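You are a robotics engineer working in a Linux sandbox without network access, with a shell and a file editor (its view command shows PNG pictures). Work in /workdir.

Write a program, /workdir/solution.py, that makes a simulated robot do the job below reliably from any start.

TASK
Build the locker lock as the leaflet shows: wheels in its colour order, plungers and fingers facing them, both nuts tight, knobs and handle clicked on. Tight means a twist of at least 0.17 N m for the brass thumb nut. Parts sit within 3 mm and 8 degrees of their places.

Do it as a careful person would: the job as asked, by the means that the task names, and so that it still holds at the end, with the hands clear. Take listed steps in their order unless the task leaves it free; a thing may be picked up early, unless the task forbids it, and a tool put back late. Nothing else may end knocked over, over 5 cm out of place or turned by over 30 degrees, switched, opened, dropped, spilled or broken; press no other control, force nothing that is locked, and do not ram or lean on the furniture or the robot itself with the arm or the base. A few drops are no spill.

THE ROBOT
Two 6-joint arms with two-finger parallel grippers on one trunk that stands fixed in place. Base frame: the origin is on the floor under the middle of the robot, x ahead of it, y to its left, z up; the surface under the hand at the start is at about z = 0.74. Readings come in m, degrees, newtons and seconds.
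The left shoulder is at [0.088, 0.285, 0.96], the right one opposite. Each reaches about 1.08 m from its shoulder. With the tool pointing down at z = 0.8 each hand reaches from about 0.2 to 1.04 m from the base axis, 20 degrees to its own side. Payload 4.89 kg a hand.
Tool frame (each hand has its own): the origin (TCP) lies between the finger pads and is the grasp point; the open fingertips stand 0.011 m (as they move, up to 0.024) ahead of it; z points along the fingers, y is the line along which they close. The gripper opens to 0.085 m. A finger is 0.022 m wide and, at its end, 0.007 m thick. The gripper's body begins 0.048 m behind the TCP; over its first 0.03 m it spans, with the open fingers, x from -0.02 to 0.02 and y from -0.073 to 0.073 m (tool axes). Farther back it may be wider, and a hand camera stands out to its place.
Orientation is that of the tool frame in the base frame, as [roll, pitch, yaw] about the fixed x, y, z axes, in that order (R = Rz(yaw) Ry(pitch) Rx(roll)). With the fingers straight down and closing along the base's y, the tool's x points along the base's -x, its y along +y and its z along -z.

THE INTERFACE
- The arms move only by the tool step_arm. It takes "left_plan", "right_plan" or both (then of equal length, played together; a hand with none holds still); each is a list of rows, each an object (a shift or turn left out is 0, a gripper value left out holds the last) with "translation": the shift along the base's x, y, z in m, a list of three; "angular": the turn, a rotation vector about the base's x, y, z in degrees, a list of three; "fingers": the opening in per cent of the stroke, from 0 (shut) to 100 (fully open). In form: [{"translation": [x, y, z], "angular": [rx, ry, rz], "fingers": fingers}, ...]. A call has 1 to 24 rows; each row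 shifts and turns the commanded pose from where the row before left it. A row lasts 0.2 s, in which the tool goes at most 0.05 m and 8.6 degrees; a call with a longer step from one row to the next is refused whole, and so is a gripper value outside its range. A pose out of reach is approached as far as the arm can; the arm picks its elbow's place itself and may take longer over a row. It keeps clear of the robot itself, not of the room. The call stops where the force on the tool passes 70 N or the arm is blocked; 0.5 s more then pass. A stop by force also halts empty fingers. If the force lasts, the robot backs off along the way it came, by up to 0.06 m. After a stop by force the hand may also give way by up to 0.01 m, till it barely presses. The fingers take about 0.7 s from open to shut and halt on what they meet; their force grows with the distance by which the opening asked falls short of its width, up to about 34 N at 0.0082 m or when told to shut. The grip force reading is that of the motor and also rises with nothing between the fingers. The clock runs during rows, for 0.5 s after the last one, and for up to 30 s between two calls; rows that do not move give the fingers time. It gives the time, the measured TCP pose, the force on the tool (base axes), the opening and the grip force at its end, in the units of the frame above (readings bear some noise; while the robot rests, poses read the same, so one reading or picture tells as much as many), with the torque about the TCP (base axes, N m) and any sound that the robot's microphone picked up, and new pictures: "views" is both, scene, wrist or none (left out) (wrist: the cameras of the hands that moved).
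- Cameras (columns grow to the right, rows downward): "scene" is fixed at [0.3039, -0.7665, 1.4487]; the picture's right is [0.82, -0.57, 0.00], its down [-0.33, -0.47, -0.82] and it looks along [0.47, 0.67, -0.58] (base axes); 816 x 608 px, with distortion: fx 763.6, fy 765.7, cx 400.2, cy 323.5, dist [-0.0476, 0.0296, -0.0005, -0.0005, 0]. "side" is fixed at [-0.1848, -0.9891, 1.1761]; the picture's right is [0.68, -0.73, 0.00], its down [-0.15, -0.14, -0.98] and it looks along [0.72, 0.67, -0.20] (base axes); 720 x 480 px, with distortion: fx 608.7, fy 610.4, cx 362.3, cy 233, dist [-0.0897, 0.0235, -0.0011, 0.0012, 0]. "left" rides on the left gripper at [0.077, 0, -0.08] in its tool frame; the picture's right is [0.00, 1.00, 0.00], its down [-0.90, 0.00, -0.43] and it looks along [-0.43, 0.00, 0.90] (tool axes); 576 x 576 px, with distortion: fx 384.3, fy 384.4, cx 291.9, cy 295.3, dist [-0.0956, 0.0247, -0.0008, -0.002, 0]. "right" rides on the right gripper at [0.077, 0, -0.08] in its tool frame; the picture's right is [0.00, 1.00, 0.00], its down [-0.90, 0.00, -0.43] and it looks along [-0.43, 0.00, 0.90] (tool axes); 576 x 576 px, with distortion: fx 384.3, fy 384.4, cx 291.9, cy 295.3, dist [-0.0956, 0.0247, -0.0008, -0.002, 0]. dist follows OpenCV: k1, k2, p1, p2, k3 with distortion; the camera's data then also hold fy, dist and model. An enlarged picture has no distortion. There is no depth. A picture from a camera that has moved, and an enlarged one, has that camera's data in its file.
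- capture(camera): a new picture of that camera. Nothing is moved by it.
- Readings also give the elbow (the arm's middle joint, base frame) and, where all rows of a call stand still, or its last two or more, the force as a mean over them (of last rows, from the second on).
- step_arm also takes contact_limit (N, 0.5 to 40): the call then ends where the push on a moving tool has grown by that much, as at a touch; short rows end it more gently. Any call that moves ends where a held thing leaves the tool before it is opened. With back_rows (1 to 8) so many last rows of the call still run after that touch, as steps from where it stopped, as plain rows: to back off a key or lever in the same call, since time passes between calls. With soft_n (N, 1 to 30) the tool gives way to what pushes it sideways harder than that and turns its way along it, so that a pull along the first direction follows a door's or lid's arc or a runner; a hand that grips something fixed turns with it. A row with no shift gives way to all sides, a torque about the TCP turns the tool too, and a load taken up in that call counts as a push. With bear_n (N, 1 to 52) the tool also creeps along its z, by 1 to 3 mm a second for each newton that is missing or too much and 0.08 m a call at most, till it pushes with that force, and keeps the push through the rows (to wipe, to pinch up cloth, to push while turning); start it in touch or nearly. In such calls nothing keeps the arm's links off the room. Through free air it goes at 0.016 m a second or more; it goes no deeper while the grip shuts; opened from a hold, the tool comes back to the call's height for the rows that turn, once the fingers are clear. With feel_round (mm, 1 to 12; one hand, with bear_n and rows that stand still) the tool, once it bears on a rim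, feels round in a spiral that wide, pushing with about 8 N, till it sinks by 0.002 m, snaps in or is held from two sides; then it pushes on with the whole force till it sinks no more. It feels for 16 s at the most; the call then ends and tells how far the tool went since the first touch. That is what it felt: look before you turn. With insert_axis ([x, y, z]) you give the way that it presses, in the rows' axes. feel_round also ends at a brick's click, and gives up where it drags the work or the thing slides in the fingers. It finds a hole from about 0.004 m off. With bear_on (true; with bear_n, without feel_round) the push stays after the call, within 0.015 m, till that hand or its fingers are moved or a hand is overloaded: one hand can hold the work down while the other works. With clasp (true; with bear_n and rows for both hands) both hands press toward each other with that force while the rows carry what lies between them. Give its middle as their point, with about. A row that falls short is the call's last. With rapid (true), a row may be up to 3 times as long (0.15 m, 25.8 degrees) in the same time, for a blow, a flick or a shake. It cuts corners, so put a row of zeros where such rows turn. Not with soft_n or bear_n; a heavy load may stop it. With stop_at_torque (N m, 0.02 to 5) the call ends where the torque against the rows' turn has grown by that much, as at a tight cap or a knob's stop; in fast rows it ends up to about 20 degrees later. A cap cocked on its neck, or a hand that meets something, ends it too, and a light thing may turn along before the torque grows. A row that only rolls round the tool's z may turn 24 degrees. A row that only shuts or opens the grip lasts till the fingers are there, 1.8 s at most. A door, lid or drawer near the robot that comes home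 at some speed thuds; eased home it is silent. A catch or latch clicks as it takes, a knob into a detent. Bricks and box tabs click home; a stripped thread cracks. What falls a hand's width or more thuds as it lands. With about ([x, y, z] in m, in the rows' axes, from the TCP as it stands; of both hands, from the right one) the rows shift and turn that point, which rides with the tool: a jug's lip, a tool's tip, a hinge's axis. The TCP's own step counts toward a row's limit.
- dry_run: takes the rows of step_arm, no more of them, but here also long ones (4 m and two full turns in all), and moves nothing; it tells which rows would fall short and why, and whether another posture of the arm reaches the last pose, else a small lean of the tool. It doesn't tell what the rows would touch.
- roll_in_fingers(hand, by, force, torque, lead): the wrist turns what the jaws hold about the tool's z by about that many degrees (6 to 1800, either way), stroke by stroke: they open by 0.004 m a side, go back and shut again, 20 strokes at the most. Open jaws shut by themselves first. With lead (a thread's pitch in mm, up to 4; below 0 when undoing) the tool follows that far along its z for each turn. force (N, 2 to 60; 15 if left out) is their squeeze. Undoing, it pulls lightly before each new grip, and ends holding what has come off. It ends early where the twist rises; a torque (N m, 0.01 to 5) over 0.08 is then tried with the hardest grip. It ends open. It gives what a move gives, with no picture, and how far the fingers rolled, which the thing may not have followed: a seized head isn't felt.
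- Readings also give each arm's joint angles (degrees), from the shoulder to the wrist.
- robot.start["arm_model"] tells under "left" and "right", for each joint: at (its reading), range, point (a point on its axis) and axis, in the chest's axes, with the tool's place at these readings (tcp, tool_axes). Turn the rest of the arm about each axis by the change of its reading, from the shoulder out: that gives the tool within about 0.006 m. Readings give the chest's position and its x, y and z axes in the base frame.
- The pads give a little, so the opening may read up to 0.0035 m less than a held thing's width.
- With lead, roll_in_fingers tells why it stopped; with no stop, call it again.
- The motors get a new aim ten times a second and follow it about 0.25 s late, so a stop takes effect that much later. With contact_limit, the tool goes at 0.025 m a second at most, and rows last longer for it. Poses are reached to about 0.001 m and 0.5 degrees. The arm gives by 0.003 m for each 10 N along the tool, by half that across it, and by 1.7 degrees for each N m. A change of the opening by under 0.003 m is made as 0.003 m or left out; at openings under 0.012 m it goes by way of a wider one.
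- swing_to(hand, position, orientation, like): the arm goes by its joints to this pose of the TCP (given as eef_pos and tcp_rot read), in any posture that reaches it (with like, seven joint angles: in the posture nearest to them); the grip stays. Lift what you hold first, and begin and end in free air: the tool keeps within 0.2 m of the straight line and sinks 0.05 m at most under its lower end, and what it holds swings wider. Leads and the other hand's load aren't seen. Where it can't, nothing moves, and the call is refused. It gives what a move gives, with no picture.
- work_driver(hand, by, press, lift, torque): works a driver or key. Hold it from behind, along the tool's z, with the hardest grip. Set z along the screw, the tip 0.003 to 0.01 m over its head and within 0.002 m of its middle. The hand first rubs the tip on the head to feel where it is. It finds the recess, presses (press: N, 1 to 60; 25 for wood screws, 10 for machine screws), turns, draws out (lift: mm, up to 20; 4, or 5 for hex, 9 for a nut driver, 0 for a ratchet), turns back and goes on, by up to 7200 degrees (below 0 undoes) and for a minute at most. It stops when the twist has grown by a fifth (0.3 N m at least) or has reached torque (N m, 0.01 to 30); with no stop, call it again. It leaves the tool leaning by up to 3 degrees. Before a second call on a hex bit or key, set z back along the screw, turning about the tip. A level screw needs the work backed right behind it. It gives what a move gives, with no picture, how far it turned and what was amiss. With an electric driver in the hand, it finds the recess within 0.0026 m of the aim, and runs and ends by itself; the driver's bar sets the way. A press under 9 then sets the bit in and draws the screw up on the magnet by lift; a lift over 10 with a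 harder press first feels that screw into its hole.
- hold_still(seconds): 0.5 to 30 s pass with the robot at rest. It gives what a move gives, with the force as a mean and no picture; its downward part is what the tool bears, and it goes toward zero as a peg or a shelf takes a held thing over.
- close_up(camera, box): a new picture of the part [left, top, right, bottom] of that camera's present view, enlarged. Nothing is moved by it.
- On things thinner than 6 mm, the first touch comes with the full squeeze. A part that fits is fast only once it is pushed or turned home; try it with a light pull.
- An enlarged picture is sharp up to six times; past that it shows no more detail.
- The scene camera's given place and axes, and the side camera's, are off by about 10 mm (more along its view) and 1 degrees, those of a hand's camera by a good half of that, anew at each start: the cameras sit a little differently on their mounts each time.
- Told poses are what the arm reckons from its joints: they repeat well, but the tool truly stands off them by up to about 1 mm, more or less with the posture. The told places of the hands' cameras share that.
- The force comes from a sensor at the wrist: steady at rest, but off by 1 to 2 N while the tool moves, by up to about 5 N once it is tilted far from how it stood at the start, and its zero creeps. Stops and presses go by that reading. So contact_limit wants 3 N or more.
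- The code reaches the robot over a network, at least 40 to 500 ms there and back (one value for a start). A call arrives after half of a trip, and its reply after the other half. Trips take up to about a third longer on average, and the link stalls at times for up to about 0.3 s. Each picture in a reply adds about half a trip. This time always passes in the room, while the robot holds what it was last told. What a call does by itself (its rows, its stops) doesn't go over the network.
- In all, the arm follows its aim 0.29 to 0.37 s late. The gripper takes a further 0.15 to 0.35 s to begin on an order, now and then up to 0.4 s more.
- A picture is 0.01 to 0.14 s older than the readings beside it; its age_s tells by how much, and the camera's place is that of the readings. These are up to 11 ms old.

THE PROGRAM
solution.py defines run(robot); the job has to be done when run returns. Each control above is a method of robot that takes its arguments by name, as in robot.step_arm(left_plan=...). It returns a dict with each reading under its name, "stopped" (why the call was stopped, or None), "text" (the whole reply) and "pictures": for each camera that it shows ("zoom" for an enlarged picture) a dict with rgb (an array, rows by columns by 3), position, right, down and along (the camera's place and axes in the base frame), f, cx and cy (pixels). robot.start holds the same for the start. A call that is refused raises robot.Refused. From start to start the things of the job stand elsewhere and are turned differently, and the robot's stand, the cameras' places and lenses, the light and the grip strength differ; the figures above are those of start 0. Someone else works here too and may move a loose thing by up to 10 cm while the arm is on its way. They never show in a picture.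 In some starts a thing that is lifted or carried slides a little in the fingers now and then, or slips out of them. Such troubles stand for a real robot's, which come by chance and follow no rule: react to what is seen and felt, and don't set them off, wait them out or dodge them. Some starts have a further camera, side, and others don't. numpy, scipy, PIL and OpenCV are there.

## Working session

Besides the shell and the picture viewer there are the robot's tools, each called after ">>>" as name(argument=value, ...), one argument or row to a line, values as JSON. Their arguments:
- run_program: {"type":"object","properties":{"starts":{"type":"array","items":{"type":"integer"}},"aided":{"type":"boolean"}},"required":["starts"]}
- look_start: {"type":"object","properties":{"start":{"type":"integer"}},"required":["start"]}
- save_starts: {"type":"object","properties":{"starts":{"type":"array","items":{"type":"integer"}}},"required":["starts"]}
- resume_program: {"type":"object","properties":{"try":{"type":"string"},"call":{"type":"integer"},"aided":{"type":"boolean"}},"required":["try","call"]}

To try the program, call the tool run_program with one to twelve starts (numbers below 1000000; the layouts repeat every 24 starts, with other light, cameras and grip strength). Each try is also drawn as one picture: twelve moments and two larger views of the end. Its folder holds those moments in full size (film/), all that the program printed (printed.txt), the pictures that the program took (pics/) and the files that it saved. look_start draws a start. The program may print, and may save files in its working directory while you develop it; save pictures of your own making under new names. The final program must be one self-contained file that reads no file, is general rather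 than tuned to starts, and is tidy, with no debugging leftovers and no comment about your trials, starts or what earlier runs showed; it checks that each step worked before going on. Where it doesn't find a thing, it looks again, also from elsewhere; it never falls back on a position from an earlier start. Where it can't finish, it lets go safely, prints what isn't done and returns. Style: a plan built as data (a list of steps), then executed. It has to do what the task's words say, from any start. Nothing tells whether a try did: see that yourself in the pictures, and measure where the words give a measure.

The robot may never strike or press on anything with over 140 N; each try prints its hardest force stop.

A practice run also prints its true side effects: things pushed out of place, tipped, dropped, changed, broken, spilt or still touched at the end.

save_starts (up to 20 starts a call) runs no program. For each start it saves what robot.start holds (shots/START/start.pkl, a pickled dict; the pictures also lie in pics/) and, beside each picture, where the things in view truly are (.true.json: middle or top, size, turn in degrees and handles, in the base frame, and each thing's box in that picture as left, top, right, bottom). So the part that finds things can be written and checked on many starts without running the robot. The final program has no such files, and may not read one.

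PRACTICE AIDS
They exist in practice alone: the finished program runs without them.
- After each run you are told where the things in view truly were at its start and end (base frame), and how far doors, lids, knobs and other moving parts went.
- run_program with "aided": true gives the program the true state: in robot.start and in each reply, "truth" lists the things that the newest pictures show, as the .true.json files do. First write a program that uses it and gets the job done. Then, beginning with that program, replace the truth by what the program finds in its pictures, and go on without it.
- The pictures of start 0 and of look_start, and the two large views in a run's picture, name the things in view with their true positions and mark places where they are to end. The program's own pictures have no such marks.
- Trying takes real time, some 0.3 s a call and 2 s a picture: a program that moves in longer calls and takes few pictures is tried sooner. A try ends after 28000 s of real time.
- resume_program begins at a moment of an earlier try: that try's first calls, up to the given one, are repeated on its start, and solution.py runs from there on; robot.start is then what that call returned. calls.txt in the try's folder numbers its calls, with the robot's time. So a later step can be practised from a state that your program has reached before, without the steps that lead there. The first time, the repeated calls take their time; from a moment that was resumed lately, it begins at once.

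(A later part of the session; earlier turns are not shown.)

```bash
cd /workdir; cat src/b_parts.py; cat src/d_find.py; cat src/f_bench.py
```

```text
# ---------------------------------------------------------------- the lock and its parts
# Every shape stands on z = 0 and is drawn as it sits in the lock: x along the lock, y towards the sockets.

FLOOR = 22.0
STUDS_X = (-148.0, 148.0)
WHEELS_X = (-98.0, -36.0, 26.0)
CAM_X = 92.0
SOCKETS_Y = 35.0
FENCE_Y = -34.0


def lock_base():
    def pin(x, y, top):
        return Lathe([(2.95, FLOOR), (2.95, top - 4), (1.8, top)], x, y)

    rim = (FLOOR, 28)
    solids = [Block((-174, 174), (-66, 66), (0, 18)), Block((-168, 168), (-52, 52), (18, FLOOR)),
              Block((-168, 168), (-52, -49), rim), Block((-168, CAM_X - 9), (49, 52), rim),
              Block((CAM_X + 9, 168), (49, 52), rim), *[pin(x, 0, 52) for x in (*WHEELS_X, CAM_X)]]
    for k, stud in zip((-1, 1), STUDS_X):
        solids += [Block((165 * k, 168 * k), (-52, 52), rim), Lathe([(3, FLOOR), (3, 59), (2, 60)], stud),
                   pin(WHEELS_X[1] + 82 * k, FENCE_Y, 38)]
        for x in WHEELS_X:
            solids += [Block((x + 8.7 * k, x + 11.2 * k), (SOCKETS_Y - 9.2, SOCKETS_Y + 9.2), (FLOOR, 27.7)),
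                       Block((x - 8.7, x + 8.7), (SOCKETS_Y + 6.7 * k, SOCKETS_Y + 9.2 * k), (FLOOR, 27.7))]
    return Shape(solids, [(160 * i, 60 * j, 19.4, 3.9) for i in (-1, 1) for j in (-1, 1)])


def sleeve(height):
    return Shape([Lathe([(9, 0.3), (9, height - 0.6), (8.4, height)])], [(0, 0, height, 4.55)])


TABLE = Shape([Block((-600, 600), (-350, 450), (-0.2, 0))])
BASE = lock_base()
WHEEL = Shape([Lathe([(19, 0), (19, 4.2)]), Lathe([(7, 4.2), (7, 29.2), (6.2, 30)])], [(0, 0, 30, 3.45)])
SPRING = Shape([Block((-7.95, 7.95), (-5.9, 5.9), (1.4, 18.1)), Rod([(2.6, 6), (1.5, 13.9), (0.7, 15.1)], 11.3)])
CAM = Shape([Lathe([(13, 0), (13, 7)]), Lathe([(6.8, 7), (6.8, 39)]), Block((-7.5, 7.5), (10, 61.3), (0, 4.2))],
            [(0, 0, 39, 3.35)])
FENCE = Shape([Block((-92, 92), (-8, 8), (0, 14)), *[Block((x - 2, x + 2), (8, 13.8), (9, 13.8)) for x in (-62, 0, 62)]],
              [(x, 0, 14, 3.5) for x in (-82, 82)])
COVER = Shape([Block((-163, 163), (-28, 28), (0, 6))],
              [(x, 0, 6, 3.45) for x in STUDS_X] + [(x, 0, 6, 7.5) for x in (*WHEELS_X, CAM_X)])
STICKS = Shape([Block((-105, 105), (-3, 3), (-14, -11)),  # what the loose cover lies on
                *[Block((105 * k, 121 * k), (-37, 37), (-14, 0)) for k in (-1, 1)]])
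NUT = Shape([Lathe([(11.9, 0), (11.9, 11), (11.3, 11.6)])], [(0, 0, 11.6, 3.35)])
KNOB = Shape([Lathe([(12.8, 0), (12.8, 12), (12.25, 17), (10.5, 20)])])
HANDLE = Shape([Lathe([(11.5, 0), (11.5, 12.5), (10, 15.2)]), Block((-5.7, 5.7), (-24.3, 24.3), (15.6, 28))])


def every(step, first=0.0):
    return tuple(np.arange(first, 360, step))


def either_way(*values):
    return tuple(sorted({k * value for value in values for k in (-1, 1)}))


@dataclass(frozen=True)
class Hold:
    """Where the fingers take a part."""
    width: float
    low: float  # the fingertips' least height over the part's foot
    bearings: tuple = every(15)  # along which the pads may lie; hubs and knobs are taken by their flats
    along: tuple = (0,)  # places on the part's x
    cants: tuple = (0,)  # how far the pads may stand out of plumb
    skews: tuple = (0,)  # how far they may stand askew
    squares_up: bool = True  # whether the squeeze tilts the part true to canted pads
    cost: float = 0.0


@dataclass(frozen=True)
class Mark:
    """The notch or line that shows how a round part is turned."""
    bearing: float
    radii: tuple
    half_width: float
    height: float


@dataclass(eq=False)
class Kind:
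    """What is known of one sort of part."""
    name: str
    shape: Shape
    tone: tuple  # its colour less the table's, see tones()
    holds: list
    period: float = 0.0  # the turn after which its outline repeats; 0 if it is round
    mark: Mark = None

    @property
    def reversible(self):
        """Whether it fits either way up."""
        return not self.period and not self.mark


def wheel(colour, tone, notch):
    return Kind(f"{colour} wheel", WHEEL, tone, [Hold(13, 10, every(45, 22.5))], mark=Mark(notch, (15, 18.4), 2.5, 4.2))


KINDS = {kind.name: kind for kind in [
    Kind("spacer", sleeve(20), (0.46, 0.37, -0.35), [Hold(18, 7.5)]),
    Kind("collar", sleeve(9), (-0.14, -0.24, 0.35), [Hold(18, 1.3)]),
    wheel("red", (0.88, -0.26, -1.0), 54),
    wheel("yellow", (0.09, 0.67, 0.0), 270),
    wheel("blue", (-0.6, -0.75, -0.5), 126),
    Kind("click spring", SPRING, (-0.61, 0.06, -0.3), period=360,
         holds=[Hold(16, 7.5, either_way(90)), Hold(20, 4, either_way(53, 127), cost=6)]),
    Kind("cam", CAM, (-0.09, -0.16, -0.1), [Hold(13, 15, every(45, 22.5))], period=360),
    Kind("fence", FENCE, (0.15, 0.85, -0.25), period=360,
         holds=[Hold(16, 7.3, (0, 180), either_way(16, 20, 25, 31, 37)),
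                Hold(16, 1.5, (0, 180), either_way(16, 22, 31, 42), either_way(0, 10, 15, 20), cost=0.5),
                Hold(16, 1.5, (0, 180), either_way(21, 27, 35), skews=either_way(15, 25, 35, 45), cost=1)]),
    Kind("cover", COVER, (-0.9, -0.25, 0.0), period=360,
         holds=[Hold(56, low, (0, 180), either_way(5, 15, 25), either_way(cant), either_way(skew), False, cost + skew / 2)
                for low, cant, cost in ((-3, 0, 0), (-6, 3, 0), (-9, 6, 0), (-12, 9, 0), (-12.5, 11, 1), (1.2, 0, 5))
                for skew in (0, 5, 11)]),
    Kind("nut", NUT, (0.14, 0.75, -0.1), [Hold(23.8, 2)]),
    Kind("handle", HANDLE, (-0.09, -0.16, 0.0), period=180,
         holds=[Hold(12, 17, either_way(90)), Hold(23, 2, either_way(68, 112), cost=6)]),
    Kind("knob", KNOB, (-0.1, -0.22, -1.0), [Hold(25, 4.5, every(36))], mark=Mark(90, (4, 10), 1.1, 20)),
]}

# The leaflet is drawn in the plane of its card: x to the right, y up the page.
LEAFLET = Shape([Block((-210, 210), (0, 299), (-0.2, 0))],
                lines=[((x, 9.5, 0), (x, 270.5, 0)) for x in (-201, -67, 67, 201)]
                + [((-201, y, 0), (201, y, 0)) for y in (9.5, 96.5, 183.5, 270.5)])
LEAFLET_STANCE = pose((0, 0, 4.5), turn((60, 0, 0)))
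LEAFLET_STAND = Shape([Block((-212, 212), (y - 2, 190), (0, 6 + 1.73 * (y + 5))) for y in range(0, 150, 5)])
DRAWN_WHEELS = [(101.5, 236.5, 0), (122, 234, 0), (142.5, 231.5, 0)]  # in the third panel, over their pins
DRAWN_TONES = {"red": (0.97, 0.02), "yellow": (0.27, 0.86), "blue": (-0.36, -0.39)}


# ---------------------------------------------------------------- the hand's shape, in the tool's frame

STROKE = 85.0
CAMERA_AND_WRIST = Shape([Block((40, 112), (-25, 25), (-125, -64)), Lathe([(62, -240), (62, -100), (45, -72)])])


def fingertip(opening):
    """How far the fingertips stand ahead of the TCP; they swing on links as the hand opens."""
    return np.sqrt(57.5 ** 2 - (opening / 2 - 5.5) ** 2) - 33.0


@functools.lru_cache
def hand_shape(opening):
    y, z = opening / 2, fingertip(opening)
    solids = [Block((-20, 20), (-73, 73), (-110, z - 60))]
    for k in (-1, 1):
        solids += [Block((-11, 11), (k * y, k * (y + 7.5)), (z - 38, z)),
                   Block((-8, 8), (k * (y + 7), k * (y + 16)), (z - 38, z - 9)),
                   Block((-19, 19), (k * y, k * (y + 38)), (z - 60, z - 38))]
    return Shape(solids)


def pad_lines():
    """The edges of the open finger pads that the hand's camera sees."""
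    lines = []
    for k in (-1, 1):
        face, rubber, back = k * 42.55, k * 44.0, k * 49.3
        lines += [((11, rubber, -26.5), (11, rubber, 8)), ((11, back, -26.5), (11, back, 8)),
                  ((11, rubber, -26.5), (11, back, -26.5)), ((-11, face, -26.5), (-11, face, 8)),
                  ((-8, face, 11), (8, face, 11))]
    return Shape([], lines=lines)


PADS = pad_lines()
HAND_CORNERS = np.vstack([CAMERA_AND_WRIST.hull(), hand_shape(STROKE).hull()])


# ---------------------------------------------------------------- telling the parts from the table and from each other

def tones(rgb):
    """Red against green, green against blue, and brightness, all as logarithms."""
    r, g, b = np.moveaxis(np.log(np.asarray(rgb, np.float32) + 6), -1, 0)
    return np.stack([r - g, g - b, g], -1)


def oddness(difference):
    """How far a difference of tones goes beyond what grain and shade do to the wood; over 1 is a thing."""
    return np.linalg.norm(difference / (0.09, 0.12, 0.8), axis=-1)


def may_show(kind, tone):
    """Whether a part may have this tone, as it is or paled by a sheen."""
    return np.linalg.norm((tone - np.outer((1, 0.8, 0.6), kind.tone)) * (1, 1, 0.35), axis=1).min() < 0.32


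def patches(view, free):
    """(pixels, tone) of each patch, within the mask, that does not look like the table round it."""
    if free.sum() < 500:
        return []
    seen = tones(cv2.GaussianBlur(view.rgb, (0, 0), 1.0))
    seen[~free] = np.median(seen[free], axis=0)
    ground = ndimage.median_filter(cv2.resize(seen, (48, 48), interpolation=cv2.INTER_AREA), (11, 11, 1))
    seen -= cv2.resize(ground, free.shape[::-1])
    odd = ndimage.binary_opening(ndimage.binary_closing((oddness(seen) > 1) & free, iterations=2), iterations=2)
    labels, count = ndimage.label(odd)
    core = ndimage.binary_erosion(odd, iterations=2)
    return [(np.argwhere(labels == n)[:, ::-1], np.median(seen[core & (labels == n)], axis=0)) for n in range(1, count + 1)]


def turned_to_mark(view, kind, at):
    """The pose of a round part, turned to where both sides of its mark are seen; None if they are not."""
    mark, angles = kind.mark, np.arange(360)
    out, across = (heading(angles + a)[:, None, None] for a in (0, 90))
    points = np.linspace(*mark.radii, 8)[:, None] * out + mark.height * UP
    points = points + np.array([-mark.half_width, mark.half_width])[:, None, None] * across
    uv = view.project(apply(at, points))
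    along = view.project(apply(at, points + out)) - uv
    normals = along[..., ::-1] * (1, -1) / np.linalg.norm(along, axis=-1, keepdims=True)
    hidden = kind.shape.hides(points.reshape(-1, 3) + 0.6 * UP, apply(inverse(at), view.camera[:3, 3]), 0.4)
    blur = max(1, round(0.25 * view.scale(at[:3, 3])))
    edge = view.contrast(uv, normals, blur) - view.contrast(uv, normals[..., ::-1] * (1, -1), blur)
    edge = np.maximum(edge, 0) * (view.open_at(uv) & ~hidden.reshape(edge.shape))
    clear = (edge / (edge + EDGE)).mean(2).min(1)
    return at @ flat(0, 0, 0, clear.argmax() - mark.bearing) if clear.max() > 0.3 else None


def likely_poses(view, kind, spot, span):
    """(support, pose) for the best ways in which a part may stand within span of a spot, the best first."""
    shape = kind.shape
    cell = float(np.clip(shape.radius / 45, 0.5, 3.0))
    yaws = np.linspace(0, kind.period, int(kind.period * shape.radius / cell / 120) + 1, endpoint=False)
    ranked = [at for _, at in search(view, shape, [flat(*spot, yaw) @ pose(-shape.middle * (1, 1, 0)) for yaw in yaws], span, cell)]
    starts = ranked[:1] + [at for at in ranked if kind.period > 180 and abs(wrap(yaw_of(at) - yaw_of(ranked[0]))) > 150][:1]
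    reaches = (2 * cell, cell, 0.6, 0.35, 0.2, 0.2)
    fits = [refine([view], shape, at, (3, 3, 0, 0, 0, 5 if kind.period else 0), reaches) for at in starts]
    return sorted([(view.support(shape, at), at) for at in fits], key=lambda item: -item[0])


def recognise(view, kinds, spot, area):
    """(kind, pose) of the part that stands near the spot; None unless its kind and its turn are both plain."""
    found = []
    for kind in kinds:
        if area > 8 * kind.shape.radius or kind.shape.radius < 50:
            level = TABLE_Z - STICKS.low[2] * (kind.shape is COVER)
            found += [(*item, kind) for item in likely_poses(view, kind, (*spot[:2], level), 6 + kind.shape.radius / 2)]
    found.sort(key=lambda item: -item[0])
    if not found or found[0][0] < 0.58 or (len(found) > 1 and found[0][0] - found[1][0] < 0.03):
        return None
    _, at, kind = found[0]
    at = turned_to_mark(view, kind, at) if kind.mark else at
    return None if at is None else (kind, at)


def attitudes(kind, step):
    """Two lists of rotations, a step apart about the plumb line: those of a part that stands, and all the others."""
    if not kind.period:
        leans = [(roll, 0) for roll in range(15, 91 if kind.reversible else 181, 15)]
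    elif kind.shape.radius < 50:
        leans = [(roll, tilt) for tilt in np.arange(-90, 91, 22.5)
                 for roll in np.arange(0, 360, 22.5 if abs(tilt) < 40 else 45 if abs(tilt) < 90 else 360)]
    else:
        rolls = (0, 30, -30, 180) if kind.shape is COVER else range(0, 360, 45)
        leans = list(itertools.product(rolls, range(-20, 21, 10)))
    return ([turn(yaw * UP) for yaw in np.arange(0, kind.period or 1, step)],
            [turn(yaw * UP) @ turn((0, tilt, 0)) @ turn((roll, 0, 0)) for roll, tilt in leans for yaw in np.arange(0, 360, step)])


def gap_between(kind, a, b):
    """How far, at the most, a part moves from one pose to the other; the spin of a round part does not count."""
    ends = corners(kind.shape.low, kind.shape.high) * (1 if kind.period else UP)
    return np.linalg.norm(apply(a, ends) - apply(b, ends), axis=1).max()


def guesses(views, shape, rotations, middle, span, cell):
    """The poses near a point, one for each rotation, that match all the views together; the best first."""
    poses, rises = [pose(middle, r) @ pose(-shape.middle) for r in rotations], np.arange(-30, 41, 2 + 2 * cell)
    ranked = []
    for at, *maps in zip(poses, *(matches(view, shape, poses, span, cell) for view in views)):
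        peaks = []
        for rise in rises:
            total = 0
            for view, match in zip(views, maps):
                eye = view.camera[:3, 3] - middle
                k = 1 - rise / eye[2]
                total += cv2.warpAffine(match, np.c_[k * np.eye(2), (1 - k) * (eye[:2] / cell + len(match) // 2)], match.shape)
            match, shift = peak(total, cell)
            peaks.append((match, shift + rise * UP))
        match, shift = max(peaks, key=lambda item: item[0])
        ranked.append((match, shifted(at, shift)))
    return [at for _, at in sorted(ranked, key=lambda item: -item[0])]


def locate(views, kind, middle, span, known):
    """(evidence, pose) for the likeliest way in which a part lies within span of a point, among known things."""
    shape, found = kind.shape, [(0.0, pose(middle))]
    cell = float(np.clip(shape.radius / 16, 0.9, 3))
    for view in views:
        view.account_for(known, max(1.3, 0.8 * cell) * view.scale(middle))

    def try_out(at):
        at = guesses(views, shape, [at[:3, :3]], apply(at, shape.middle), 20, cell)[0]
        at = refine(views, shape, at, (9, 9, 9, 15, 15, 15), (2 * cell, *COARSE), known, 1.5)
        if apply(at, shape.hull())[:, 2].min() > TABLE_Z - 3:
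            found.append((np.mean([view.evidence(shape, at, known) for view in views]), at))
            print("     try", round(found[-1][0], 2), apply(at, shape.middle), round(lean_of(at)), round(yaw_of(at)))  #D
            found.sort(key=lambda item: -item[0])

    for rotations, count in zip(attitudes(kind, np.degrees(3.5 * cell / shape.radius)), (4, 14)):
        tried = []
        for at in guesses(views, shape, rotations, middle, span, cell):
            if len(tried) < count and all(gap_between(kind, at, other) > 4 * cell for other in tried):
                tried.append(at)
                try_out(at)
        best, body = found[0][1], (shape.solids[0].low + shape.solids[0].high) / 2
        for axis in np.eye(3):
            try_out(best @ pose(body, turn(180 * axis)) @ pose(-body))
        if found[0][0] > 0.8:
            break
    return found[0][0], settled(views, kind, found[0][1])


def settled(views, kind, at):
    """Rids a found pose of a lean too slight to be real, and turns a round part to its mark."""
    if kind.reversible and lean_of(at) > 90:
        at = at @ pose(kind.shape.high[2] * UP, turn((180, 0, 0)))
    upright = flat(*apply(at, kind.shape.middle), yaw_of(at)) @ pose(-kind.shape.middle)
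    if gap_between(kind, at, upright) < (1.6 if kind.period else 0.6) or lean_of(at) * kind.shape.radius < 130:
        at = raised(upright, (TABLE_Z - upright[2, 3]) * (upright[2, 3] < TABLE_Z + 3))
    marked = (turned_to_mark(view, kind, at) for view in views if kind.mark)
    return next((turned for turned in marked if turned is not None), at)


# ---------------------------------------------------------------- what stands on the table

class Setback(Exception):
    """Something did not go as meant; worth another look and another try."""


class Stuck(Exception):
    """The job cannot go on."""


@dataclass(eq=False)
class Part:
    kind: Kind
    at: np.ndarray
    fitted: bool = False

    @property
    def middle(self):
        return apply(self.at, self.kind.shape.middle)

    def distance(self, point):
        return self.kind.shape.distance(apply(inverse(self.at), point))


class Bench:
    """The table and everything on it, as last seen."""

    def __init__(self):
        self.base = self.table = None
        self.fixtures = {}
        self.parts = []
        self.wanted = []  # the kind of each part that the lock needs
        self.last_seen = {}  # for a kind, where one went missing

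    def things(self, but=None):
        return [*self.fixtures.items(), *((p.kind.shape, p.at) for p in self.parts if p is not but)]

    def loose(self, kind):
        return [p for p in self.parts if p.kind is kind and not p.fitted]

    def missing(self):
        return {kind for kind in self.wanted if sum(p.kind is kind for p in self.parts) < self.wanted.count(kind)}

    def add(self, kind, at):
        self.parts.append(Part(kind, at))
        if kind.shape is COVER:
            self.fixtures.setdefault(STICKS, at)

    def lose(self, part):
        self.parts.remove(part)
        part.fitted, self.last_seen[part.kind] = False, part.middle

    def covers(self, spot):
        """Whether a known part accounts for what is seen at a spot."""
        return any(p.distance(spot) < 9 for p in self.parts)

    def over_base(self, spot):
        return (np.abs(apply(inverse(self.base), spot)) < BASE.high)[:2].all()


class Relief:
    """The height of whatever stands on each square millimetre of the table, grown sideways by a margin."""

    CORNER, SIZE = np.array([200, -900]), np.array([1200, 1800])

    def __init__(self, things, margin, ground=TABLE_Z):
        self.heights = np.full(self.SIZE[::-1], ground, np.float32)
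        hulls = [apply(at, s.hull()) for shape, at in things for s in shape.solids]
        for hull in sorted(hulls, key=lambda h: h[:, 2].max()):
            outline = cv2.convexHull(np.rint(hull[:, :2] - self.CORNER).astype(np.int32))
            cv2.fillConvexPoly(self.heights, outline, max(hull[:, 2].max(), ground))
        self.heights = cv2.dilate(self.heights, disc(margin))

    def under(self, points):
        cells = np.clip(np.rint(points[..., :2] - self.CORNER).astype(int), 0, self.SIZE - 1)
        return self.heights[cells[..., 1], cells[..., 0]]

    def room(self, at, points):
        """How far points that ride on a pose could sink before they touch."""
        points = apply(at, points)
        return (points[:, 2] - self.under(points)).min()


@functools.lru_cache
def hand_points(*openings):
    return np.vstack([CAMERA_AND_WRIST.skin(10), *(hand_shape(round(opening)).skin(4) for opening in openings)])
```

```bash
cd /workdir; cat src/c_vision.py; cat src/e_arm.py; cat dev/drops.py; cat dev/lg.sh
```

```text
# ---------------------------------------------------------------- fitting shapes to pictures

EDGE = 0.12  # the contrast, in log brightness, from which an edge counts as clear
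FINE = (1.0, 0.6, 0.35, 0.2, 0.2)  # how far to look for edges, round by round
COARSE = (3.0, 2.0, 2.0, 1.4, 1.0, *FINE)


def camera_pose(picture):
    axes = np.column_stack([picture["right"], picture["down"], picture["along"]])
    return pose(1000 * np.asarray(picture["position"]), Rotation.from_matrix(axes).as_matrix())


class View:
    """An enlarged picture of a hand camera.

    `tool` and `camera` are the poses that it was taken from, `doubt` is how far the latter may be off.
    """

    def __init__(self, picture, tool, camera, doubt, opening):
        self.rgb = np.ascontiguousarray(picture["rgb"][..., :3], np.uint8)
        self.k = np.array([[picture["f"], 0, picture["cx"]], [0, picture["f"], picture["cy"]], [0, 0, 1.0]])
        self.tool, self.camera, self.doubt = tool, camera, doubt
        self.hand = hand_shape(opening)
        self.accounted = np.zeros(self.rgb.shape[:2], np.uint8)
        self._slopes = {}

    def pixels(self, in_camera):
        q = in_camera @ self.k.T
        return q[..., :2] / np.maximum(q[..., 2:], 1.0)

    def project(self, points):
        return self.pixels(apply(inverse(self.camera), points))

    def on_level(self, uv, z):
        """Where the rays of these pixels meet the level z."""
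        uv = np.asarray(uv, float)
        rays = np.concatenate([uv, np.ones_like(uv[..., :1])], -1) @ (self.camera[:3, :3] @ np.linalg.inv(self.k)).T
        return self.camera[:3, 3] + rays * (z - self.camera[2, 3]) / np.minimum(rays[..., 2:], -1e-3)

    def scale(self, point):
        """Pixels to the millimetre at a point."""
        return self.k[0, 0] / max(apply(inverse(self.camera), point)[2], 20.0)

    def shows(self, uv, border=3):
        size = np.array(self.rgb.shape[1::-1])
        return ((uv > border) & (uv < size - 1 - border)).all(-1)

    def shadow(self, things, margin):
        """A mask of the pixels that the (shape, pose) pairs cover."""
        mask = np.zeros(self.rgb.shape[:2], np.uint8)
        for shape, at in things:
            for s in shape.solids:
                hull = apply(inverse(self.camera) @ at, s.hull(margin))
                if hull[:, 2].max() > 5:
                    hull[:, 2] = np.maximum(hull[:, 2], 10)
                    cv2.fillConvexPoly(mask, cv2.convexHull(self.pixels(hull).astype(np.int32)), 1)
        return mask

    def open_at(self, uv):
        """Which pixels are in the picture and clear of the hand."""
        return self.shows(uv, 6) & (sample(self.shadow([(self.hand, self.tool)], self.doubt), uv) == 0)

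    def screened(self, points, screens, margin=0.8):
        """Which points any of the (shape, pose) pairs keeps from view."""
        hidden = np.zeros(len(points), bool)
        for shape, at in screens:
            back = inverse(at)
            hidden |= shape.hides(apply(back, points), apply(back, self.camera[:3, 3]), margin)
        return hidden

    def colours(self, points):
        return sample(self.rgb, self.project(points)).astype(float)

    def slopes(self, blur):
        """Contrast across columns and across rows, for each colour, at this blur in pixels."""
        if blur not in self._slopes:
            soft = cv2.GaussianBlur(np.log(self.rgb.astype(np.float32) + 25), (0, 0), blur)
            gain = 2.5 * np.hypot(blur, 0.8) / 8
            self._slopes[blur] = (gain * cv2.Sobel(soft, -1, 1, 0), gain * cv2.Sobel(soft, -1, 0, 1))
        return self._slopes[blur]

    def contrast(self, uv, normals, blur):
        gx, gy = self.slopes(blur)
        return np.linalg.norm(sample(gx, uv) * normals[..., :1] + sample(gy, uv) * normals[..., 1:], axis=-1)

    def outline(self, shape, in_camera, step, screens=(), whole=False):
        """The shape's edge points that are in view: in its own frame, as pixels, and their normals there.

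        With whole, those outside the picture or behind the hand are kept.
        """
        eye = inverse(in_camera)[:3, 3]
        edges = shape.edges(eye, step)
        if not whole:
            edges = edges[self.shows(self.pixels(apply(in_camera, edges[:, :3])))]
            screens = screens if shape is PADS else [*screens, (self.hand, self.tool)]
        edges = edges[~shape.hides(edges[:, :3], eye)]
        edges = edges[~self.screened(apply(self.camera @ in_camera, edges[:, :3]), screens)]
        uv = self.pixels(apply(in_camera, edges[:, :3]))
        along = self.pixels(apply(in_camera, edges[:, :3] + 0.05 * edges[:, 3:])) - uv
        return edges[:, :3], uv, along[:, ::-1] * (1, -1) / (np.linalg.norm(along, axis=1, keepdims=True) + 1e-9)

    def account_for(self, things, radius):
        """Marks the pixels within a radius of the edges of these (shape, pose) pairs as telling nothing new."""
        for n, (shape, at) in enumerate(things):
            _, uv, _ = self.outline(shape, inverse(self.camera) @ at, 0.5, things[:n] + things[n + 1:])
            self.accounted[tuple(np.rint(uv).astype(int).T[::-1])] = 1
        self.accounted = cv2.dilate(self.accounted, disc(int(np.ceil(radius))))

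    def clarity(self, uv, normals, scale):
        """From 0 to 1, how plainly the picture has an edge at each outline point."""
        spots = uv[:, None] + np.linspace(-1, 1, 5)[:, None] * max(1.0, 0.25 * scale) * normals[:, None]
        across = self.contrast(spots, normals[:, None], 1.0)
        along = self.contrast(spots, normals[:, None, ::-1] * (1, -1), 1.0)
        return np.clip(((across - 1.5 * along).max(1) - 0.04) / EDGE, 0, 1)

    def support(self, shape, at, screens=()):
        """The share of the shape's outline, from 0 to 1, under which the picture has an edge."""
        _, uv, normals = self.outline(shape, inverse(self.camera) @ at, 1.0, screens)
        return float(self.clarity(uv, normals, self.scale(apply(at, shape.middle))).mean()) if len(uv) >= 12 else 0.0

    def evidence(self, shape, at, screens):
        """Like support, but what is hidden or accounted for counts as little better than chance."""
        points, uv, normals = self.outline(shape, inverse(self.camera) @ at, 1.0, whole=True)
        clear = self.clarity(uv, normals, 2 * self.scale(apply(at, shape.middle)))
        clear[sample(self.accounted, uv) > 0] *= 0.4
        return float(np.where(self.open_at(uv) & ~self.screened(apply(at, points), screens), clear, 0.3).mean())


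def disc(radius):
    return cv2.getStructuringElement(cv2.MORPH_ELLIPSE, (2 * radius + 1,) * 2)


def sample(image, uv):
    spots = np.asarray(uv, np.float32).reshape(-1, 2)
    rows = np.pad(spots, ((0, -len(spots) % 256 + 256), (0, 0))).reshape(-1, 256, 2)
    out = cv2.remap(image, rows, None, cv2.INTER_LINEAR, borderMode=cv2.BORDER_REPLICATE)
    return out.reshape(-1, *image.shape[2:])[:len(spots)].reshape(*np.shape(uv)[:-1], *image.shape[2:])


def nearest_edges(view, uv, normals, reach):
    """For each outline point: how far along its normal the likeliest edge lies, and how clear that is."""
    blur = 1.0 if reach < 5 else 2.0
    steps = np.linspace(-2 * reach, 2 * reach, 2 * int(3 * reach / blur) + 3)
    c = view.contrast(uv[:, None] + steps[:, None] * normals[:, None], normals[:, None], blur)
    before, here, after = c[:, :-2], c[:, 1:-1], c[:, 2:]
    merit = (here >= before) * (here > after) * here ** 2 / (here ** 2 + EDGE ** 2)
    best = np.arange(len(c)), (merit * np.exp(-0.5 * (steps[1:-1] / reach) ** 2)).argmax(1)
    between = 0.5 * (after - before)[best] / np.maximum((2 * here - before - after)[best], 1e-6)
    return steps[best[1] + 1] + np.clip(between, -1, 1) * (steps[1] - steps[0]), merit[best]


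def fit(sights, placed, spread, reaches):
    """Finds the unknowns x that lay outlines on their edges.

    sights: (view, shape, step, screens) each. placed(x): each shape's pose in its view's camera.
    spread: how far each unknown may be from zero. reaches: how far to look for edges, round by round.
    """
    spread = np.asarray(spread, float)
    x, free = np.zeros(len(spread)), np.flatnonzero(spread)
    for reach in reaches:
        poses = placed(x)
        trials = [placed(x + 0.01 * np.eye(len(x))[i]) for i in free]
        parts = []
        for n, (view, shape, step, screens) in enumerate(sights):
            points, uv, normals = view.outline(shape, poses[n], step, screens)
            if len(points) >= 8:
                pixels = max(1.2, reach * view.k[0, 0] / np.median(apply(poses[n], points)[:, 2]))
                off, clear = nearest_edges(view, uv, normals, pixels)
                moves = [((view.pixels(apply(t[n], points)) - uv) * normals).sum(1) / 0.01 for t in trials]
                parts.append(np.column_stack([clear, np.column_stack([off, *moves]) / pixels]))
        if not parts:
            break
        table = np.vstack(parts)
        clear, off, moves = table[:, 0], table[:, 1], table[:, 2:]
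        change = np.zeros(len(free))
        for width in (1.5, 0.8, 0.5, 0.5):
            weighted = moves.T * clear / (1 + ((off - moves @ change) / width) ** 2)
            change = np.linalg.solve(weighted @ moves + np.diag(spread[free] ** -2),
                                     weighted @ off - x[free] * spread[free] ** -2)
        x[free] += change
    return x


def refine(views, shape, at, spread, reaches=FINE, screens=(), step=1.0, axes=np.eye(3)):
    """The pose near `at` that fits the views best; spread gives the freedom along and about each of the axes."""
    def moved(x):
        return nudged(at, (x.reshape(2, 3) @ axes).ravel())

    backs = [inverse(view.camera) for view in views]
    return moved(fit([(view, shape, step, screens) for view in views], lambda x: backs @ moved(x), spread, reaches))


def top_view(view, image, middle, half, cell, z):
    """The image laid on the level z round a point: columns along the base's x, rows along its y."""
    ticks = (np.arange(2 * half + 1) - half) * cell
    points = np.dstack([*np.meshgrid(middle[0] + ticks, middle[1] + ticks), np.full((len(ticks),) * 2, z)])
    uv = view.project(points)
    return sample(image, uv), uv


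def matches(view, shape, poses, span, cell):
    """For each of the poses, a map of how well it matches when it is slid over the level by up to span."""
    middle = apply(poses[0], shape.middle)
    soft = cv2.GaussianBlur(np.log(view.rgb.astype(np.float32) + 25), (0, 0), max(0.6, 0.7 * cell * view.scale(middle)))
    outlines = []
    for at in poses:
        _, uv, normals = view.outline(shape, inverse(view.camera) @ at, 1.5 * cell, whole=True)
        spots = view.on_level(uv, middle[2])
        along = view.on_level(uv + normals[:, ::-1] * (1, -1), middle[2]) - spots
        outlines.append((np.rint((spots - middle)[:, :2] / cell).astype(int), 2 * np.arctan2(along[:, 1], along[:, 0])))
    size = min(max(np.abs(spots).max(initial=1) for spots, _ in outlines), int(3 * shape.radius / cell))
    level, uv = top_view(view, soft, middle, size + int(np.ceil(span / cell)), cell, middle[2])
    gx, gy = 0.3 * cv2.Sobel(level, -1, 1, 0), 0.3 * cv2.Sobel(level, -1, 0, 1)
    xx, yy, xy = (gx * gx).sum(2), (gy * gy).sum(2), (gx * gy).sum(2)
    counts = view.open_at(uv) & (sample(view.accounted, uv) == 0)
    grain = (np.dstack([yy - xx, -2 * xy]) * (counts / (xx + yy + EDGE ** 2))[..., None]).astype(np.float32)
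    for spots, angles in outlines:
        template = np.zeros((2 * size + 1, 2 * size + 1, 2), np.float32)
        columns, rows = (np.clip(spots, -size, size) + size).T
        np.add.at(template, (rows, columns), np.column_stack([np.cos(angles), np.sin(angles)]))
        yield cv2.matchTemplate(grain, template, cv2.TM_CCORR) / max(len(spots), 10)


def peak(match, cell):
    """The height of a map's peak, and its shift from the map's middle."""
    _, height, _, spot = cv2.minMaxLoc(match)
    return height, np.r_[(np.array(spot) - len(match) // 2) * cell, 0]


def search(view, shape, poses, span, cell):
    """Slides each of the poses over the level to where it matches best, and ranks them as (match, pose)."""
    peaks = [peak(match, cell) for match in matches(view, shape, poses, span, cell)]
    return sorted([(match, shifted(at, shift)) for at, (match, shift) in zip(poses, peaks)], key=lambda item: -item[0])


# ---------------------------------------------------------------- the arms

FULL_STRETCH = 817.0  # upper arm and forearm in line
WRIST_ASIDE = 134.0  # from the arm's plane to the wrist
WRIST_LINK = 100.0
TOOL_LENGTH = 242.0  # from the wrist to the TCP
ARM_RADIUS = 48.0
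DOWN = np.diag([-1.0, 1.0, -1.0])


def tool_axes(yaw, lean=0.0, towards=0.0):
    """Fingers down and the camera looking along yaw, then leaned so that the fingers point towards a bearing."""
    return turn(lean * heading(towards - 90)) @ turn((0, 0, yaw)) @ DOWN


@dataclass
class Posture:
    slack: np.ndarray  # what is left of the arm's stretch
    roll: np.ndarray  # the last joint, counter-clockwise seen from behind the tool
    room: np.ndarray  # the gap to the wall


class Arm:
    """One arm with its hand and camera."""

    def __init__(self, robot, name):
        self.robot, self.name = robot, name
        self.side = 1 if name == "left" else -1
        self.reply = robot.start
        self.offset = np.zeros(3)  # what the arm's own reckoning is short of
        self.shoulder = 1000 * (np.array(robot.start["arm_model"][name]["point"][0]) + robot.start["chest position"])
        self.lens = robot.start["pictures"][name]
        self.told_mount = inverse(self.tool) @ camera_pose(self.lens)
        self.mount, self.doubt = self.told_mount, 12.0
        self.wall = flat(0, 1e4, 0)  # its y points into the wall
        self.rest = pose((370, 310 * self.side, 1000), DOWN)
        self.lag = np.zeros(6)  # from the tool to the pose last commanded

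    def reading(self, what):
        return np.array(self.reply[f"{self.name}_{what}"], float)

    @property
    def tool(self):
        axes = Rotation.from_euler("xyz", self.reading("tcp_rot"), degrees=True).as_matrix()
        return pose(1000 * self.reading("eef_pos") + self.offset, axes)

    @property
    def aim(self):
        return nudged(self.tool, self.lag)

    @property
    def opening(self):
        return 1000 * float(self.reading("grip_width"))

    @property
    def force(self):
        return self.reading("ft_force")

    def posture(self, tool):
        """How the arm stands for a tool pose, or for an array of them."""
        x, z = tool[..., :3, 0], tool[..., :3, 2]
        wrist = tool[..., :3, 3] - TOOL_LENGTH * z - self.shoulder
        aside = np.degrees(np.arcsin(np.minimum(1.0, WRIST_ASIDE / np.linalg.norm(wrist[..., :2], axis=-1))))
        across = heading(bearing(wrist) + self.side * aside + 90)
        link = np.cross(z, across)
        link /= np.linalg.norm(link, axis=-1, keepdims=True) + 1e-9
        forearm_end = wrist - WRIST_LINK * link + self.side * WRIST_ASIDE * across
        roll = np.degrees(np.arctan2((np.cross(link, x) * z).sum(-1), -(link * x).sum(-1)))
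        depth = inverse(self.wall)[1]
        joints = (np.stack([wrist, forearm_end]) + self.shoulder) @ depth[:3] + depth[3]
        hand = (depth @ tool)[..., :3] @ HAND_CORNERS.T + (depth @ tool)[..., 3:]
        return Posture(FULL_STRETCH - np.linalg.norm(forearm_end, axis=-1), roll,
                       -np.maximum(joints.max(0) + ARM_RADIUS, hand.max(-1)))

    def reaches(self, tool, slack=3.0):
        posture = self.posture(tool)
        return (posture.slack > slack) & (np.abs(posture.roll) < 168) & (posture.room > 15) & (self.side * tool[..., 1, 3] > -250)

    def drawn_in(self, tool):
        """The nearest pose with these axes that is in reach and off the wall."""
        for _ in range(4):
            posture = self.posture(tool)
            if posture.slack > 2 and posture.room > 13:
                break
            inward = heading(bearing(self.shoulder - tool[:3, 3]))
            tool = shifted(tool, max(0.0, 2.5 - posture.slack) * inward - max(0.0, 14 - posture.room) * self.wall[:3, 1])
        return tool

    def eye_at(self, position, axes):
        """The tool pose that brings the camera to a position, as nearly as the arm can."""
        return self.drawn_in(pose(position - axes @ self.mount[:3, 3], axes))

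    def way(self, start, end, pace):
        """Poses from start to end, one for each row, turning the way that the last joint allows."""
        spin = yaw_of(end[:3, :3] @ start[:3, :3].T)
        spin += 360 * np.round((self.posture(end).roll - self.posture(start).roll - spin) / 360)
        rest = turn_of(turn((0, 0, -spin)) @ end[:3, :3] @ start[:3, :3].T)
        shift = end[:3, 3] - start[:3, 3]
        count = int(np.ceil(max(np.linalg.norm(shift) / pace, np.linalg.norm(rest + spin * UP) / 8.0, 1e-6)))
        return [self.drawn_in(pose(start[:3, 3] + t * shift, turn(t * spin * UP) @ turn(t * rest) @ start[:3, :3]))
                for t in np.arange(1, count) / count] + [end]

    def play(self, rows, **options):
        """Runs the rows; tells whether they ran to their end."""
        for batch in (rows[first:first + 24] for first in range(0, len(rows), 24)):
            aim = self.aim
            for row in batch:
                aim = nudged(aim, np.r_[1000 * np.array(row.get("translation", (0, 0, 0))), row.get("angular", (0, 0, 0))])
            self.reply = self.robot.step_arm(**{f"{self.name}_plan": batch}, **options)
            lag = difference(aim, self.tool)
            followed = not self.reply["stopped"] and "bear_n" not in options and np.linalg.norm(lag) < 4
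            self.lag = lag * followed * (1.0 if np.linalg.norm(self.force) > 2 else 0.75)
            if self.reply["stopped"]:
                return False
        return True

    def move(self, *goals, pace=46.0, opening=None, idle=1, **options):
        rows, here = [], self.aim
        for goal in goals:
            for there in self.way(here, goal, pace):
                shift, spin = there[:3, 3] - here[:3, 3], turn_of(there[:3, :3] @ here[:3, :3].T)
                count = int(max(np.linalg.norm(shift) / 49.5, np.linalg.norm(spin) / 8.5)) + 1
                rows += [{"translation": (shift / count / 1000).tolist(), "angular": (spin / count).tolist()}] * count
                here = there
        if opening is not None:
            rows[len(rows) // 2] = dict(rows[len(rows) // 2], fingers=100 * min(opening / STROKE, 1.0))
        return self.play(rows + [{}] * idle, **options)

    def roll(self, by, **options):
        """Turns the tool about its own z, clockwise seen from behind."""
        count = int(abs(by) / 23) + 1
        return self.play([{"angular": (self.tool[:3, 2] * by / count).tolist()}] * count + [{}], **options)

    def screw(self, by, torque, lead):
        """Turns what is between the fingers, stroke by stroke; tells whether the twist rose to the torque."""
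        self.reply = self.robot.roll_in_fingers(hand=self.name, by=by, torque=torque, lead=lead)
        self.lag = np.zeros(6)
        return "rose to the torque" in (self.reply["stopped"] or "")

    def fingers(self, opening):
        return self.play([{"fingers": 100 * float(np.clip(opening / STROKE, 0, 1))}])

    def look(self, points=None):
        """A picture that just holds the points, or the camera's whole view."""
        size = len(self.lens["rgb"])
        box = [0, 0, size, size]
        if points is not None:
            seen = apply(inverse(self.tool @ self.mount), points)
            rays = np.clip(seen[:, :2] / np.maximum(seen[:, 2:], 10), -1, 1)
            rays *= 1 + self.lens["dist"][0] * (rays ** 2).sum(1, keepdims=True)
            uv = np.clip(self.lens["f"] * rays + (self.lens["cx"], self.lens["cy"]), 0, size)
            half = int(np.clip(np.ptp(uv, axis=0).max() / 2, size / 12, size / 2))
            u, v = np.clip((uv.min(0) + uv.max(0)) / 2, half, size - half).astype(int).tolist()
            box = [u - half, v - half, u + half, v + half]
        picture = self.robot.close_up(camera=self.name, box=box)["pictures"]["zoom"]
        tool = shifted(camera_pose(picture) @ inverse(self.told_mount), self.offset)
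        return View(picture, tool, tool @ self.mount, self.doubt, self.opening)

# ---- dev: opens the fingers on purpose near the end of a carry, to practise the recovery
import random as _rnd
MOST_TRIES=8
_DROP={'armed':False}
_fit=Job.fit
def _drop_fit(self,step):
    if step.tries==1: _DROP['armed']=_rnd.random()<DROP_P.get(step.name.split()[-1],0.3)
    try:
        if step.tries==MOST_TRIES: raise Stuck('tries')
        _fit(self,step)
    except Stuck as why:
        print('SKIPPED',step.name,why); _print('SKIPPED',step.name,why)
        self.plan[:]=[s for s in self.plan if s is not step]; self.bench.wanted.remove(KINDS[step.name])
        raise
Job.fit=_drop_fit
_travel=Lookout.travel
def _drop_travel(self,arm,goal,opening=None,load=None):
    if load and _DROP['armed'] and self.bench.over_base(goal[:3,3]):
        _DROP['armed']=False
        play=arm.play
        def p(rows,**o):
            moving=[i for i,r in enumerate(rows) if np.linalg.norm(r.get('translation',(0,0,0))[:2])>0.005]
            k=moving[max(0,len(moving)-_rnd.randint(1,4))] if moving else 0
            rows=list(rows); rows[k]=dict(rows[k],fingers=min(100,100*(arm.opening+14)/85))
            print('DROP',load.kind.name,k,len(rows))
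            return play(rows,**o)
        arm.play=p
        try: _travel(self,arm,goal,opening,load)
        finally: del arm.play
    else: _travel(self,arm,goal,opening,load)
Lookout.travel=_drop_travel
DROP_P={'cam':0.6,'fence':0.6,'cover':0.5,'handle':0.5,'collar':0.25,'spacer':0.3}
#!/bin/bash
# lg.sh run [full] : condensed log
f=/workdir/runs/${1/\//_start}/log.txt
if [ -n "$2" ]; then grep -v "close_up\|   view" $f | sed -E 's/(\.[0-9]{2})[0-9]+/\1/g; s/ +/ /g; s/^(#[0-9]+) [0-9.+]+ /\1 /; s/step_arm //; s/_plan//; s/the force on the tool changed by as much as was asked.*as the tool got/touch/' | tr -d "',"
else grep -v "^#\|   view" $f | sed -E 's/(\.[0-9]{2})[0-9]+/\1/g; s/ +/ /g'; fi
```

```bash
cd /workdir; for s in 12 13 14 15 16 17 18 19 20 21 22 23; do echo "== $s: drops $(grep -c '^DROP' runs/017_start$s/log.txt) setbacks $(grep -c SETBACK runs/017_start$s/log.txt)"; grep SETBACK runs/017_start$s/log.txt | sed 's/^.*SETBACK//' | sort | uniq -c | sort -rn | head -6; done
```

```text
== 12: drops 5 setbacks 13
      4  the knob is not as it was last seen
      2  the nut did not come up
      1  the spacer slipped out of the fingers
      1  the nut slipped out of the fingers
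      1  the left arm was stopped on its way: stopped in row 5 (left hand): the held thing left the tool; the commanded pose is now the measured one
      1  the left arm was stopped on its way: stopped in row 10 (left hand): the held thing left the tool; the commanded pose is now the measured one
== 13: drops 6 setbacks 8
      2  no fence can be gripped
      1  the spacer slipped out of the fingers
      1  the fence slipped out of the fingers
      1  the collar slipped out of the fingers
      1  the click spring slipped out of the fingers
      1  the cam slipped out of the fingers
== 14: drops 7 setbacks 14
      2  the cover did not come up
      1  the yellow wheel slipped out of the fingers
      1  the right arm was stopped on its way: stopped in row 7 (right hand): the held thing left the tool; the commanded pose is now the measured one
      1  the red wheel slipped out of the fingers
      1  the red wheel is not as it was last seen
      1  the left arm was stopped on its way: stopped in row 23 (left hand): the held thing left the tool; the commanded pose is now the measured one
== 15: drops 8 setbacks 10
      2  the collar slipped out of the fingers
      2  the click spring slipped out of the fingers
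      2  no cover can be gripped
      1  the fence slipped out of the fingers
      1  the cover slipped out of the fingers
      1  the cam slipped out of the fingers
== 16: drops 6 setbacks 16
      7  the knob is not as it was last seen
      2  the collar slipped out of the fingers
      1  the yellow wheel slipped out of the fingers
      1  the right arm was stopped on its way: stopped in row 15 (right hand): the held thing left the tool; the commanded pose is now the measured one
      1  the right arm was stopped on its way: stopped in row 11 (right hand): the held thing left the tool; the commanded pose is now the measured one
      1  the nut slipped out of the fingers
== 17: drops 6 setbacks 11
      3  the collar slipped out of the fingers
      2  no cover can be gripped
      1  the yellow wheel slipped out of the fingers
      1  the left arm was stopped on its way: stopped in row 5 (left hand): the held thing left the tool; the commanded pose is now the measured one
      1  the fingers shut to 0 mm on the spacer
      1  the cover slipped out of the fingers
== 18: drops 1 setbacks 2
      1  the collar slipped out of the fingers
      1  no collar can be gripped
== 19: drops 4 setbacks 6
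      2  the spacer slipped out of the fingers
      2  the click spring slipped out of the fingers
      1  the fingers shut to 0 mm on the click spring
      1  the click spring is not as it was last seen
== 20: drops 6 setbacks 8
      2  the collar slipped out of the fingers
      1  the yellow wheel slipped out of the fingers
      1  the spacer slipped out of the fingers
      1  the fingers shut to 0 mm on the spacer
      1  the fence slipped out of the fingers
      1  the click spring is not as it was last seen
== 21: drops 2 setbacks 9
      2  the click spring is not as it was last seen
      1  the right arm was stopped on its way: stopped in row 20 (right hand): the held thing left the tool; the commanded pose is now the measured one
      1  the red wheel slipped out of the fingers
      1  the red wheel is not as it was last seen
      1  the left arm was stopped on its way: stopped in row 6 (left hand): the held thing left the tool; the commanded pose is now the measured one
      1  the left arm was stopped on its way: stopped in row 20 (left hand): the held thing left the tool; the commanded pose is now the measured one
== 22: drops 6 setbacks 6
      2  the collar slipped out of the fingers
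      1  the spacer slipped out of the fingers
      1  the knob slipped out of the fingers
      1  the fence slipped out of the fingers
      1  the click spring slipped out of the fingers
== 23: drops 4 setbacks 5
      1  the spacer slipped out of the fingers
      1  the left arm was stopped on its way: stopped in row 12 (left hand): the held thing left the tool; the commanded pose is now the measured one
      1  the collar slipped out of the fingers
      1  the click spring slipped out of the fingers
      1  the cam slipped out of the fingers
```

```bash
cd /workdir; for s in 16; do echo "== $s"; dev/lg.sh 017/$s | grep -v "^ try\|patch" | tail -60; done
```

```text
== 16
SETBACK the knob is not as it was last seen
 examine knob [851.88 227.55 750. ] 31 0.0 [851.88 227.55 760. ] 0.0 0.0
 examine knob [872.36 239.45 750. ] 31 0.0 [872.36 239.45 760. ] 0.0 0.0
 examine knob [898.08 231.21 750. ] 31 0.21 [870.72 217.64 782.79] 78.43 0.13
 examine knob [878.22 269.91 750. ] 31 0.02 [905.58 227.54 754.44] 84.04 84.59
 examine knob [900.77 280.74 750. ] 31 0.00 [888.17 300.29 751.67] 178.45 45.92
 examine knob [850.9 135.9 776. ] 58 0.53 [834.51 138.03 794.97] 157.48 140.73
 examine knob [834.51 138.03 794.97] 18 0.48 [831.73 135.7 796.95] 166.50 -47.81
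 examine knob [850.94 45.9 776. ] 58 0.28 [856.49 67.76 781.11] 32.39 143.55
 examine knob [850.86 225.9 776. ] 58 0.39 [853.93 177.45 787.34] 157.03 41.61
 examine knob [850.98 -44.1 776. ] 58 0.30 [851.97 4.99 777.05] 16.76 -5.26
 examine knob [775.85 124.65 750. ] 31 0.29 [828.47 117.52 751.76] 79.30 -158.56
 examine knob [766.05 180.58 750. ] 31 0.16 [772.67 194.78 803.19] 175.81 -117.33
 examine knob [774.68 -61.63 750. ] 31 0.21 [804.02 -33.2 754.91] 84.21 103.02
 examine knob [ 754.84 -119.29 750. ] 31 0.18 [ 773.71 -106.61 791.99] 90.43 -0.96
 examine knob [897.89 597.43 750. ] 31 0.20 [889.88 595.31 783.98] 42.99 -132.04
 examine knob [673.2 599.02 750. ] 31 0.0 [673.2 599.02 760. ] 0.0 102.0
 examine knob [850.9 135.9 776. ] 58 0.53 [834.03 137.73 798.02] 152.52 160.10
 examine knob [834.03 137.73 798.02] 18 0.47 [831.8 135.8 798.6] 139.02 -70.00
 examine knob [850.94 45.9 776. ] 58 0.29 [856.75 63.39 780.43] 31.32 79.00
 examine knob [850.86 225.9 776. ] 58 0.40 [852.29 178.67 790.83] 170.83 16.01
 examine knob [850.98 -44.1 776. ] 58 0.31 [850.99 2.74 777.51] 30.01 -13.85
 examine knob [ 851.01 -134.1 776. ] 58 0.39 [ 854. -119.71 787.84] 156.61 68.14
 examine knob [850.9 135.9 776. ] 58 0.57 [831.98 136.33 795.87] 169.74 159.48
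MOVE knob right 36.66 None 134.25 35 rough
 confirm knob 0.43 [ 1.56 -0.11 0. 0. 0. 0. ] False
SETBACK the knob is not as it was last seen
 examine knob [898.69 235.57 750. ] 31 0.0 [898.69 235.57 760. ] 0.0 0.0
 examine knob [873.58 253.73 750. ] 31 0.0 [873.58 253.73 760. ] 0.0 0.0
 examine knob [899.9 274.45 750. ] 31 0.00 [888.64 287.41 750.23] 175.86 -151.56
 examine knob [850.9 136.24 776. ] 58 0.54 [833.83 138.02 799.74] 148.62 172.28
 examine knob [833.83 138.02 799.74] 18 0.48 [833.44 138. 799.68] 148.47 166.21
 examine knob [850.94 46.24 776. ] 58 0.30 [850.88 5.24 776.55] 31.93 66.84
 examine knob [850.86 226.24 776. ] 58 0.39 [852.99 175.83 787.21] 154.79 5.76
 examine knob [850.98 -43.76 776. ] 58 0.30 [852.08 4.02 776.77] 30.69 38.21
 examine knob [776.3 118.34 750. ] 31 0.29 [826.99 115.77 753.85] 74.71 -19.75
 examine knob [766.79 192.53 750. ] 31 0.14 [773.16 197.54 792.99] 172.90 35.66
 examine knob [776.02 -74.43 750. ] 31 0.14 [ 787.81 -113.64 756.07] 64.78 -17.72
 examine knob [755.03 -97.54 750. ] 31 0.16 [788.56 -98.77 753.75] 55.14 -119.30
 examine knob [897.39 602.34 750. ] 31 0.28 [860.77 629.42 755.23] 52.92 0.12
 examine knob [674.31 600.79 750. ] 31 0.0 [674.31 600.79 760. ] 0.0 117.0
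 examine knob [850.9 136.24 776. ] 58 0.55 [833.84 137.83 799.14] 149.70 156.97
MOVE knob left 34.28 None 149.70 34 rough
 confirm knob 0.41 [-1.12 0.13 0. 0. 0. 0. ] False
SETBACK the knob is not as it was last seen
 examine knob [873.9 227.73 750. ] 31 0.0 [873.9 227.73 760. ] 0.0 0.0
 examine knob [898.34 244.3 750. ] 31 0.0 [898.34 244.3 760. ] 0.0 0.0
 examine knob [850.9 137.97 776. ] 58 0.55 [833.82 137.78 799.86] 150.62 158.08
MOVE knob left 34.04 None 150.62 34 rough
 confirm knob 0.43 [-0.96 0.42 0. 0. 0. 0. ] False
SETBACK the knob is not as it was last seen
 examine knob [874.63 235.44 750. ] 31 0.0 [874.63 235.44 760. ] 0.0 0.0
 examine knob [898.55 234.92 750. ] 31 0.24 [839.94 214.38 776.18] 63.48 -33.00
 examine knob [900.7 274.69 750. ] 31 0.00 [888.12 287.59 749.41] 175.29 31.57
 examine knob [850.9 138.21 776. ] 58 0.55 [834.02 137.88 795.55] 157.34 110.22
MOVE knob left 37.66 None 154.32 36 rough
 confirm knob 0.27 [-0.25 0.82 0. 0. 0. 0. ] False
SETBACK the knob is not as it was last seen
SKIPPED knob tries
Stopped because tries. Not done: knob, knob, the check of the knobs and the handle.
```

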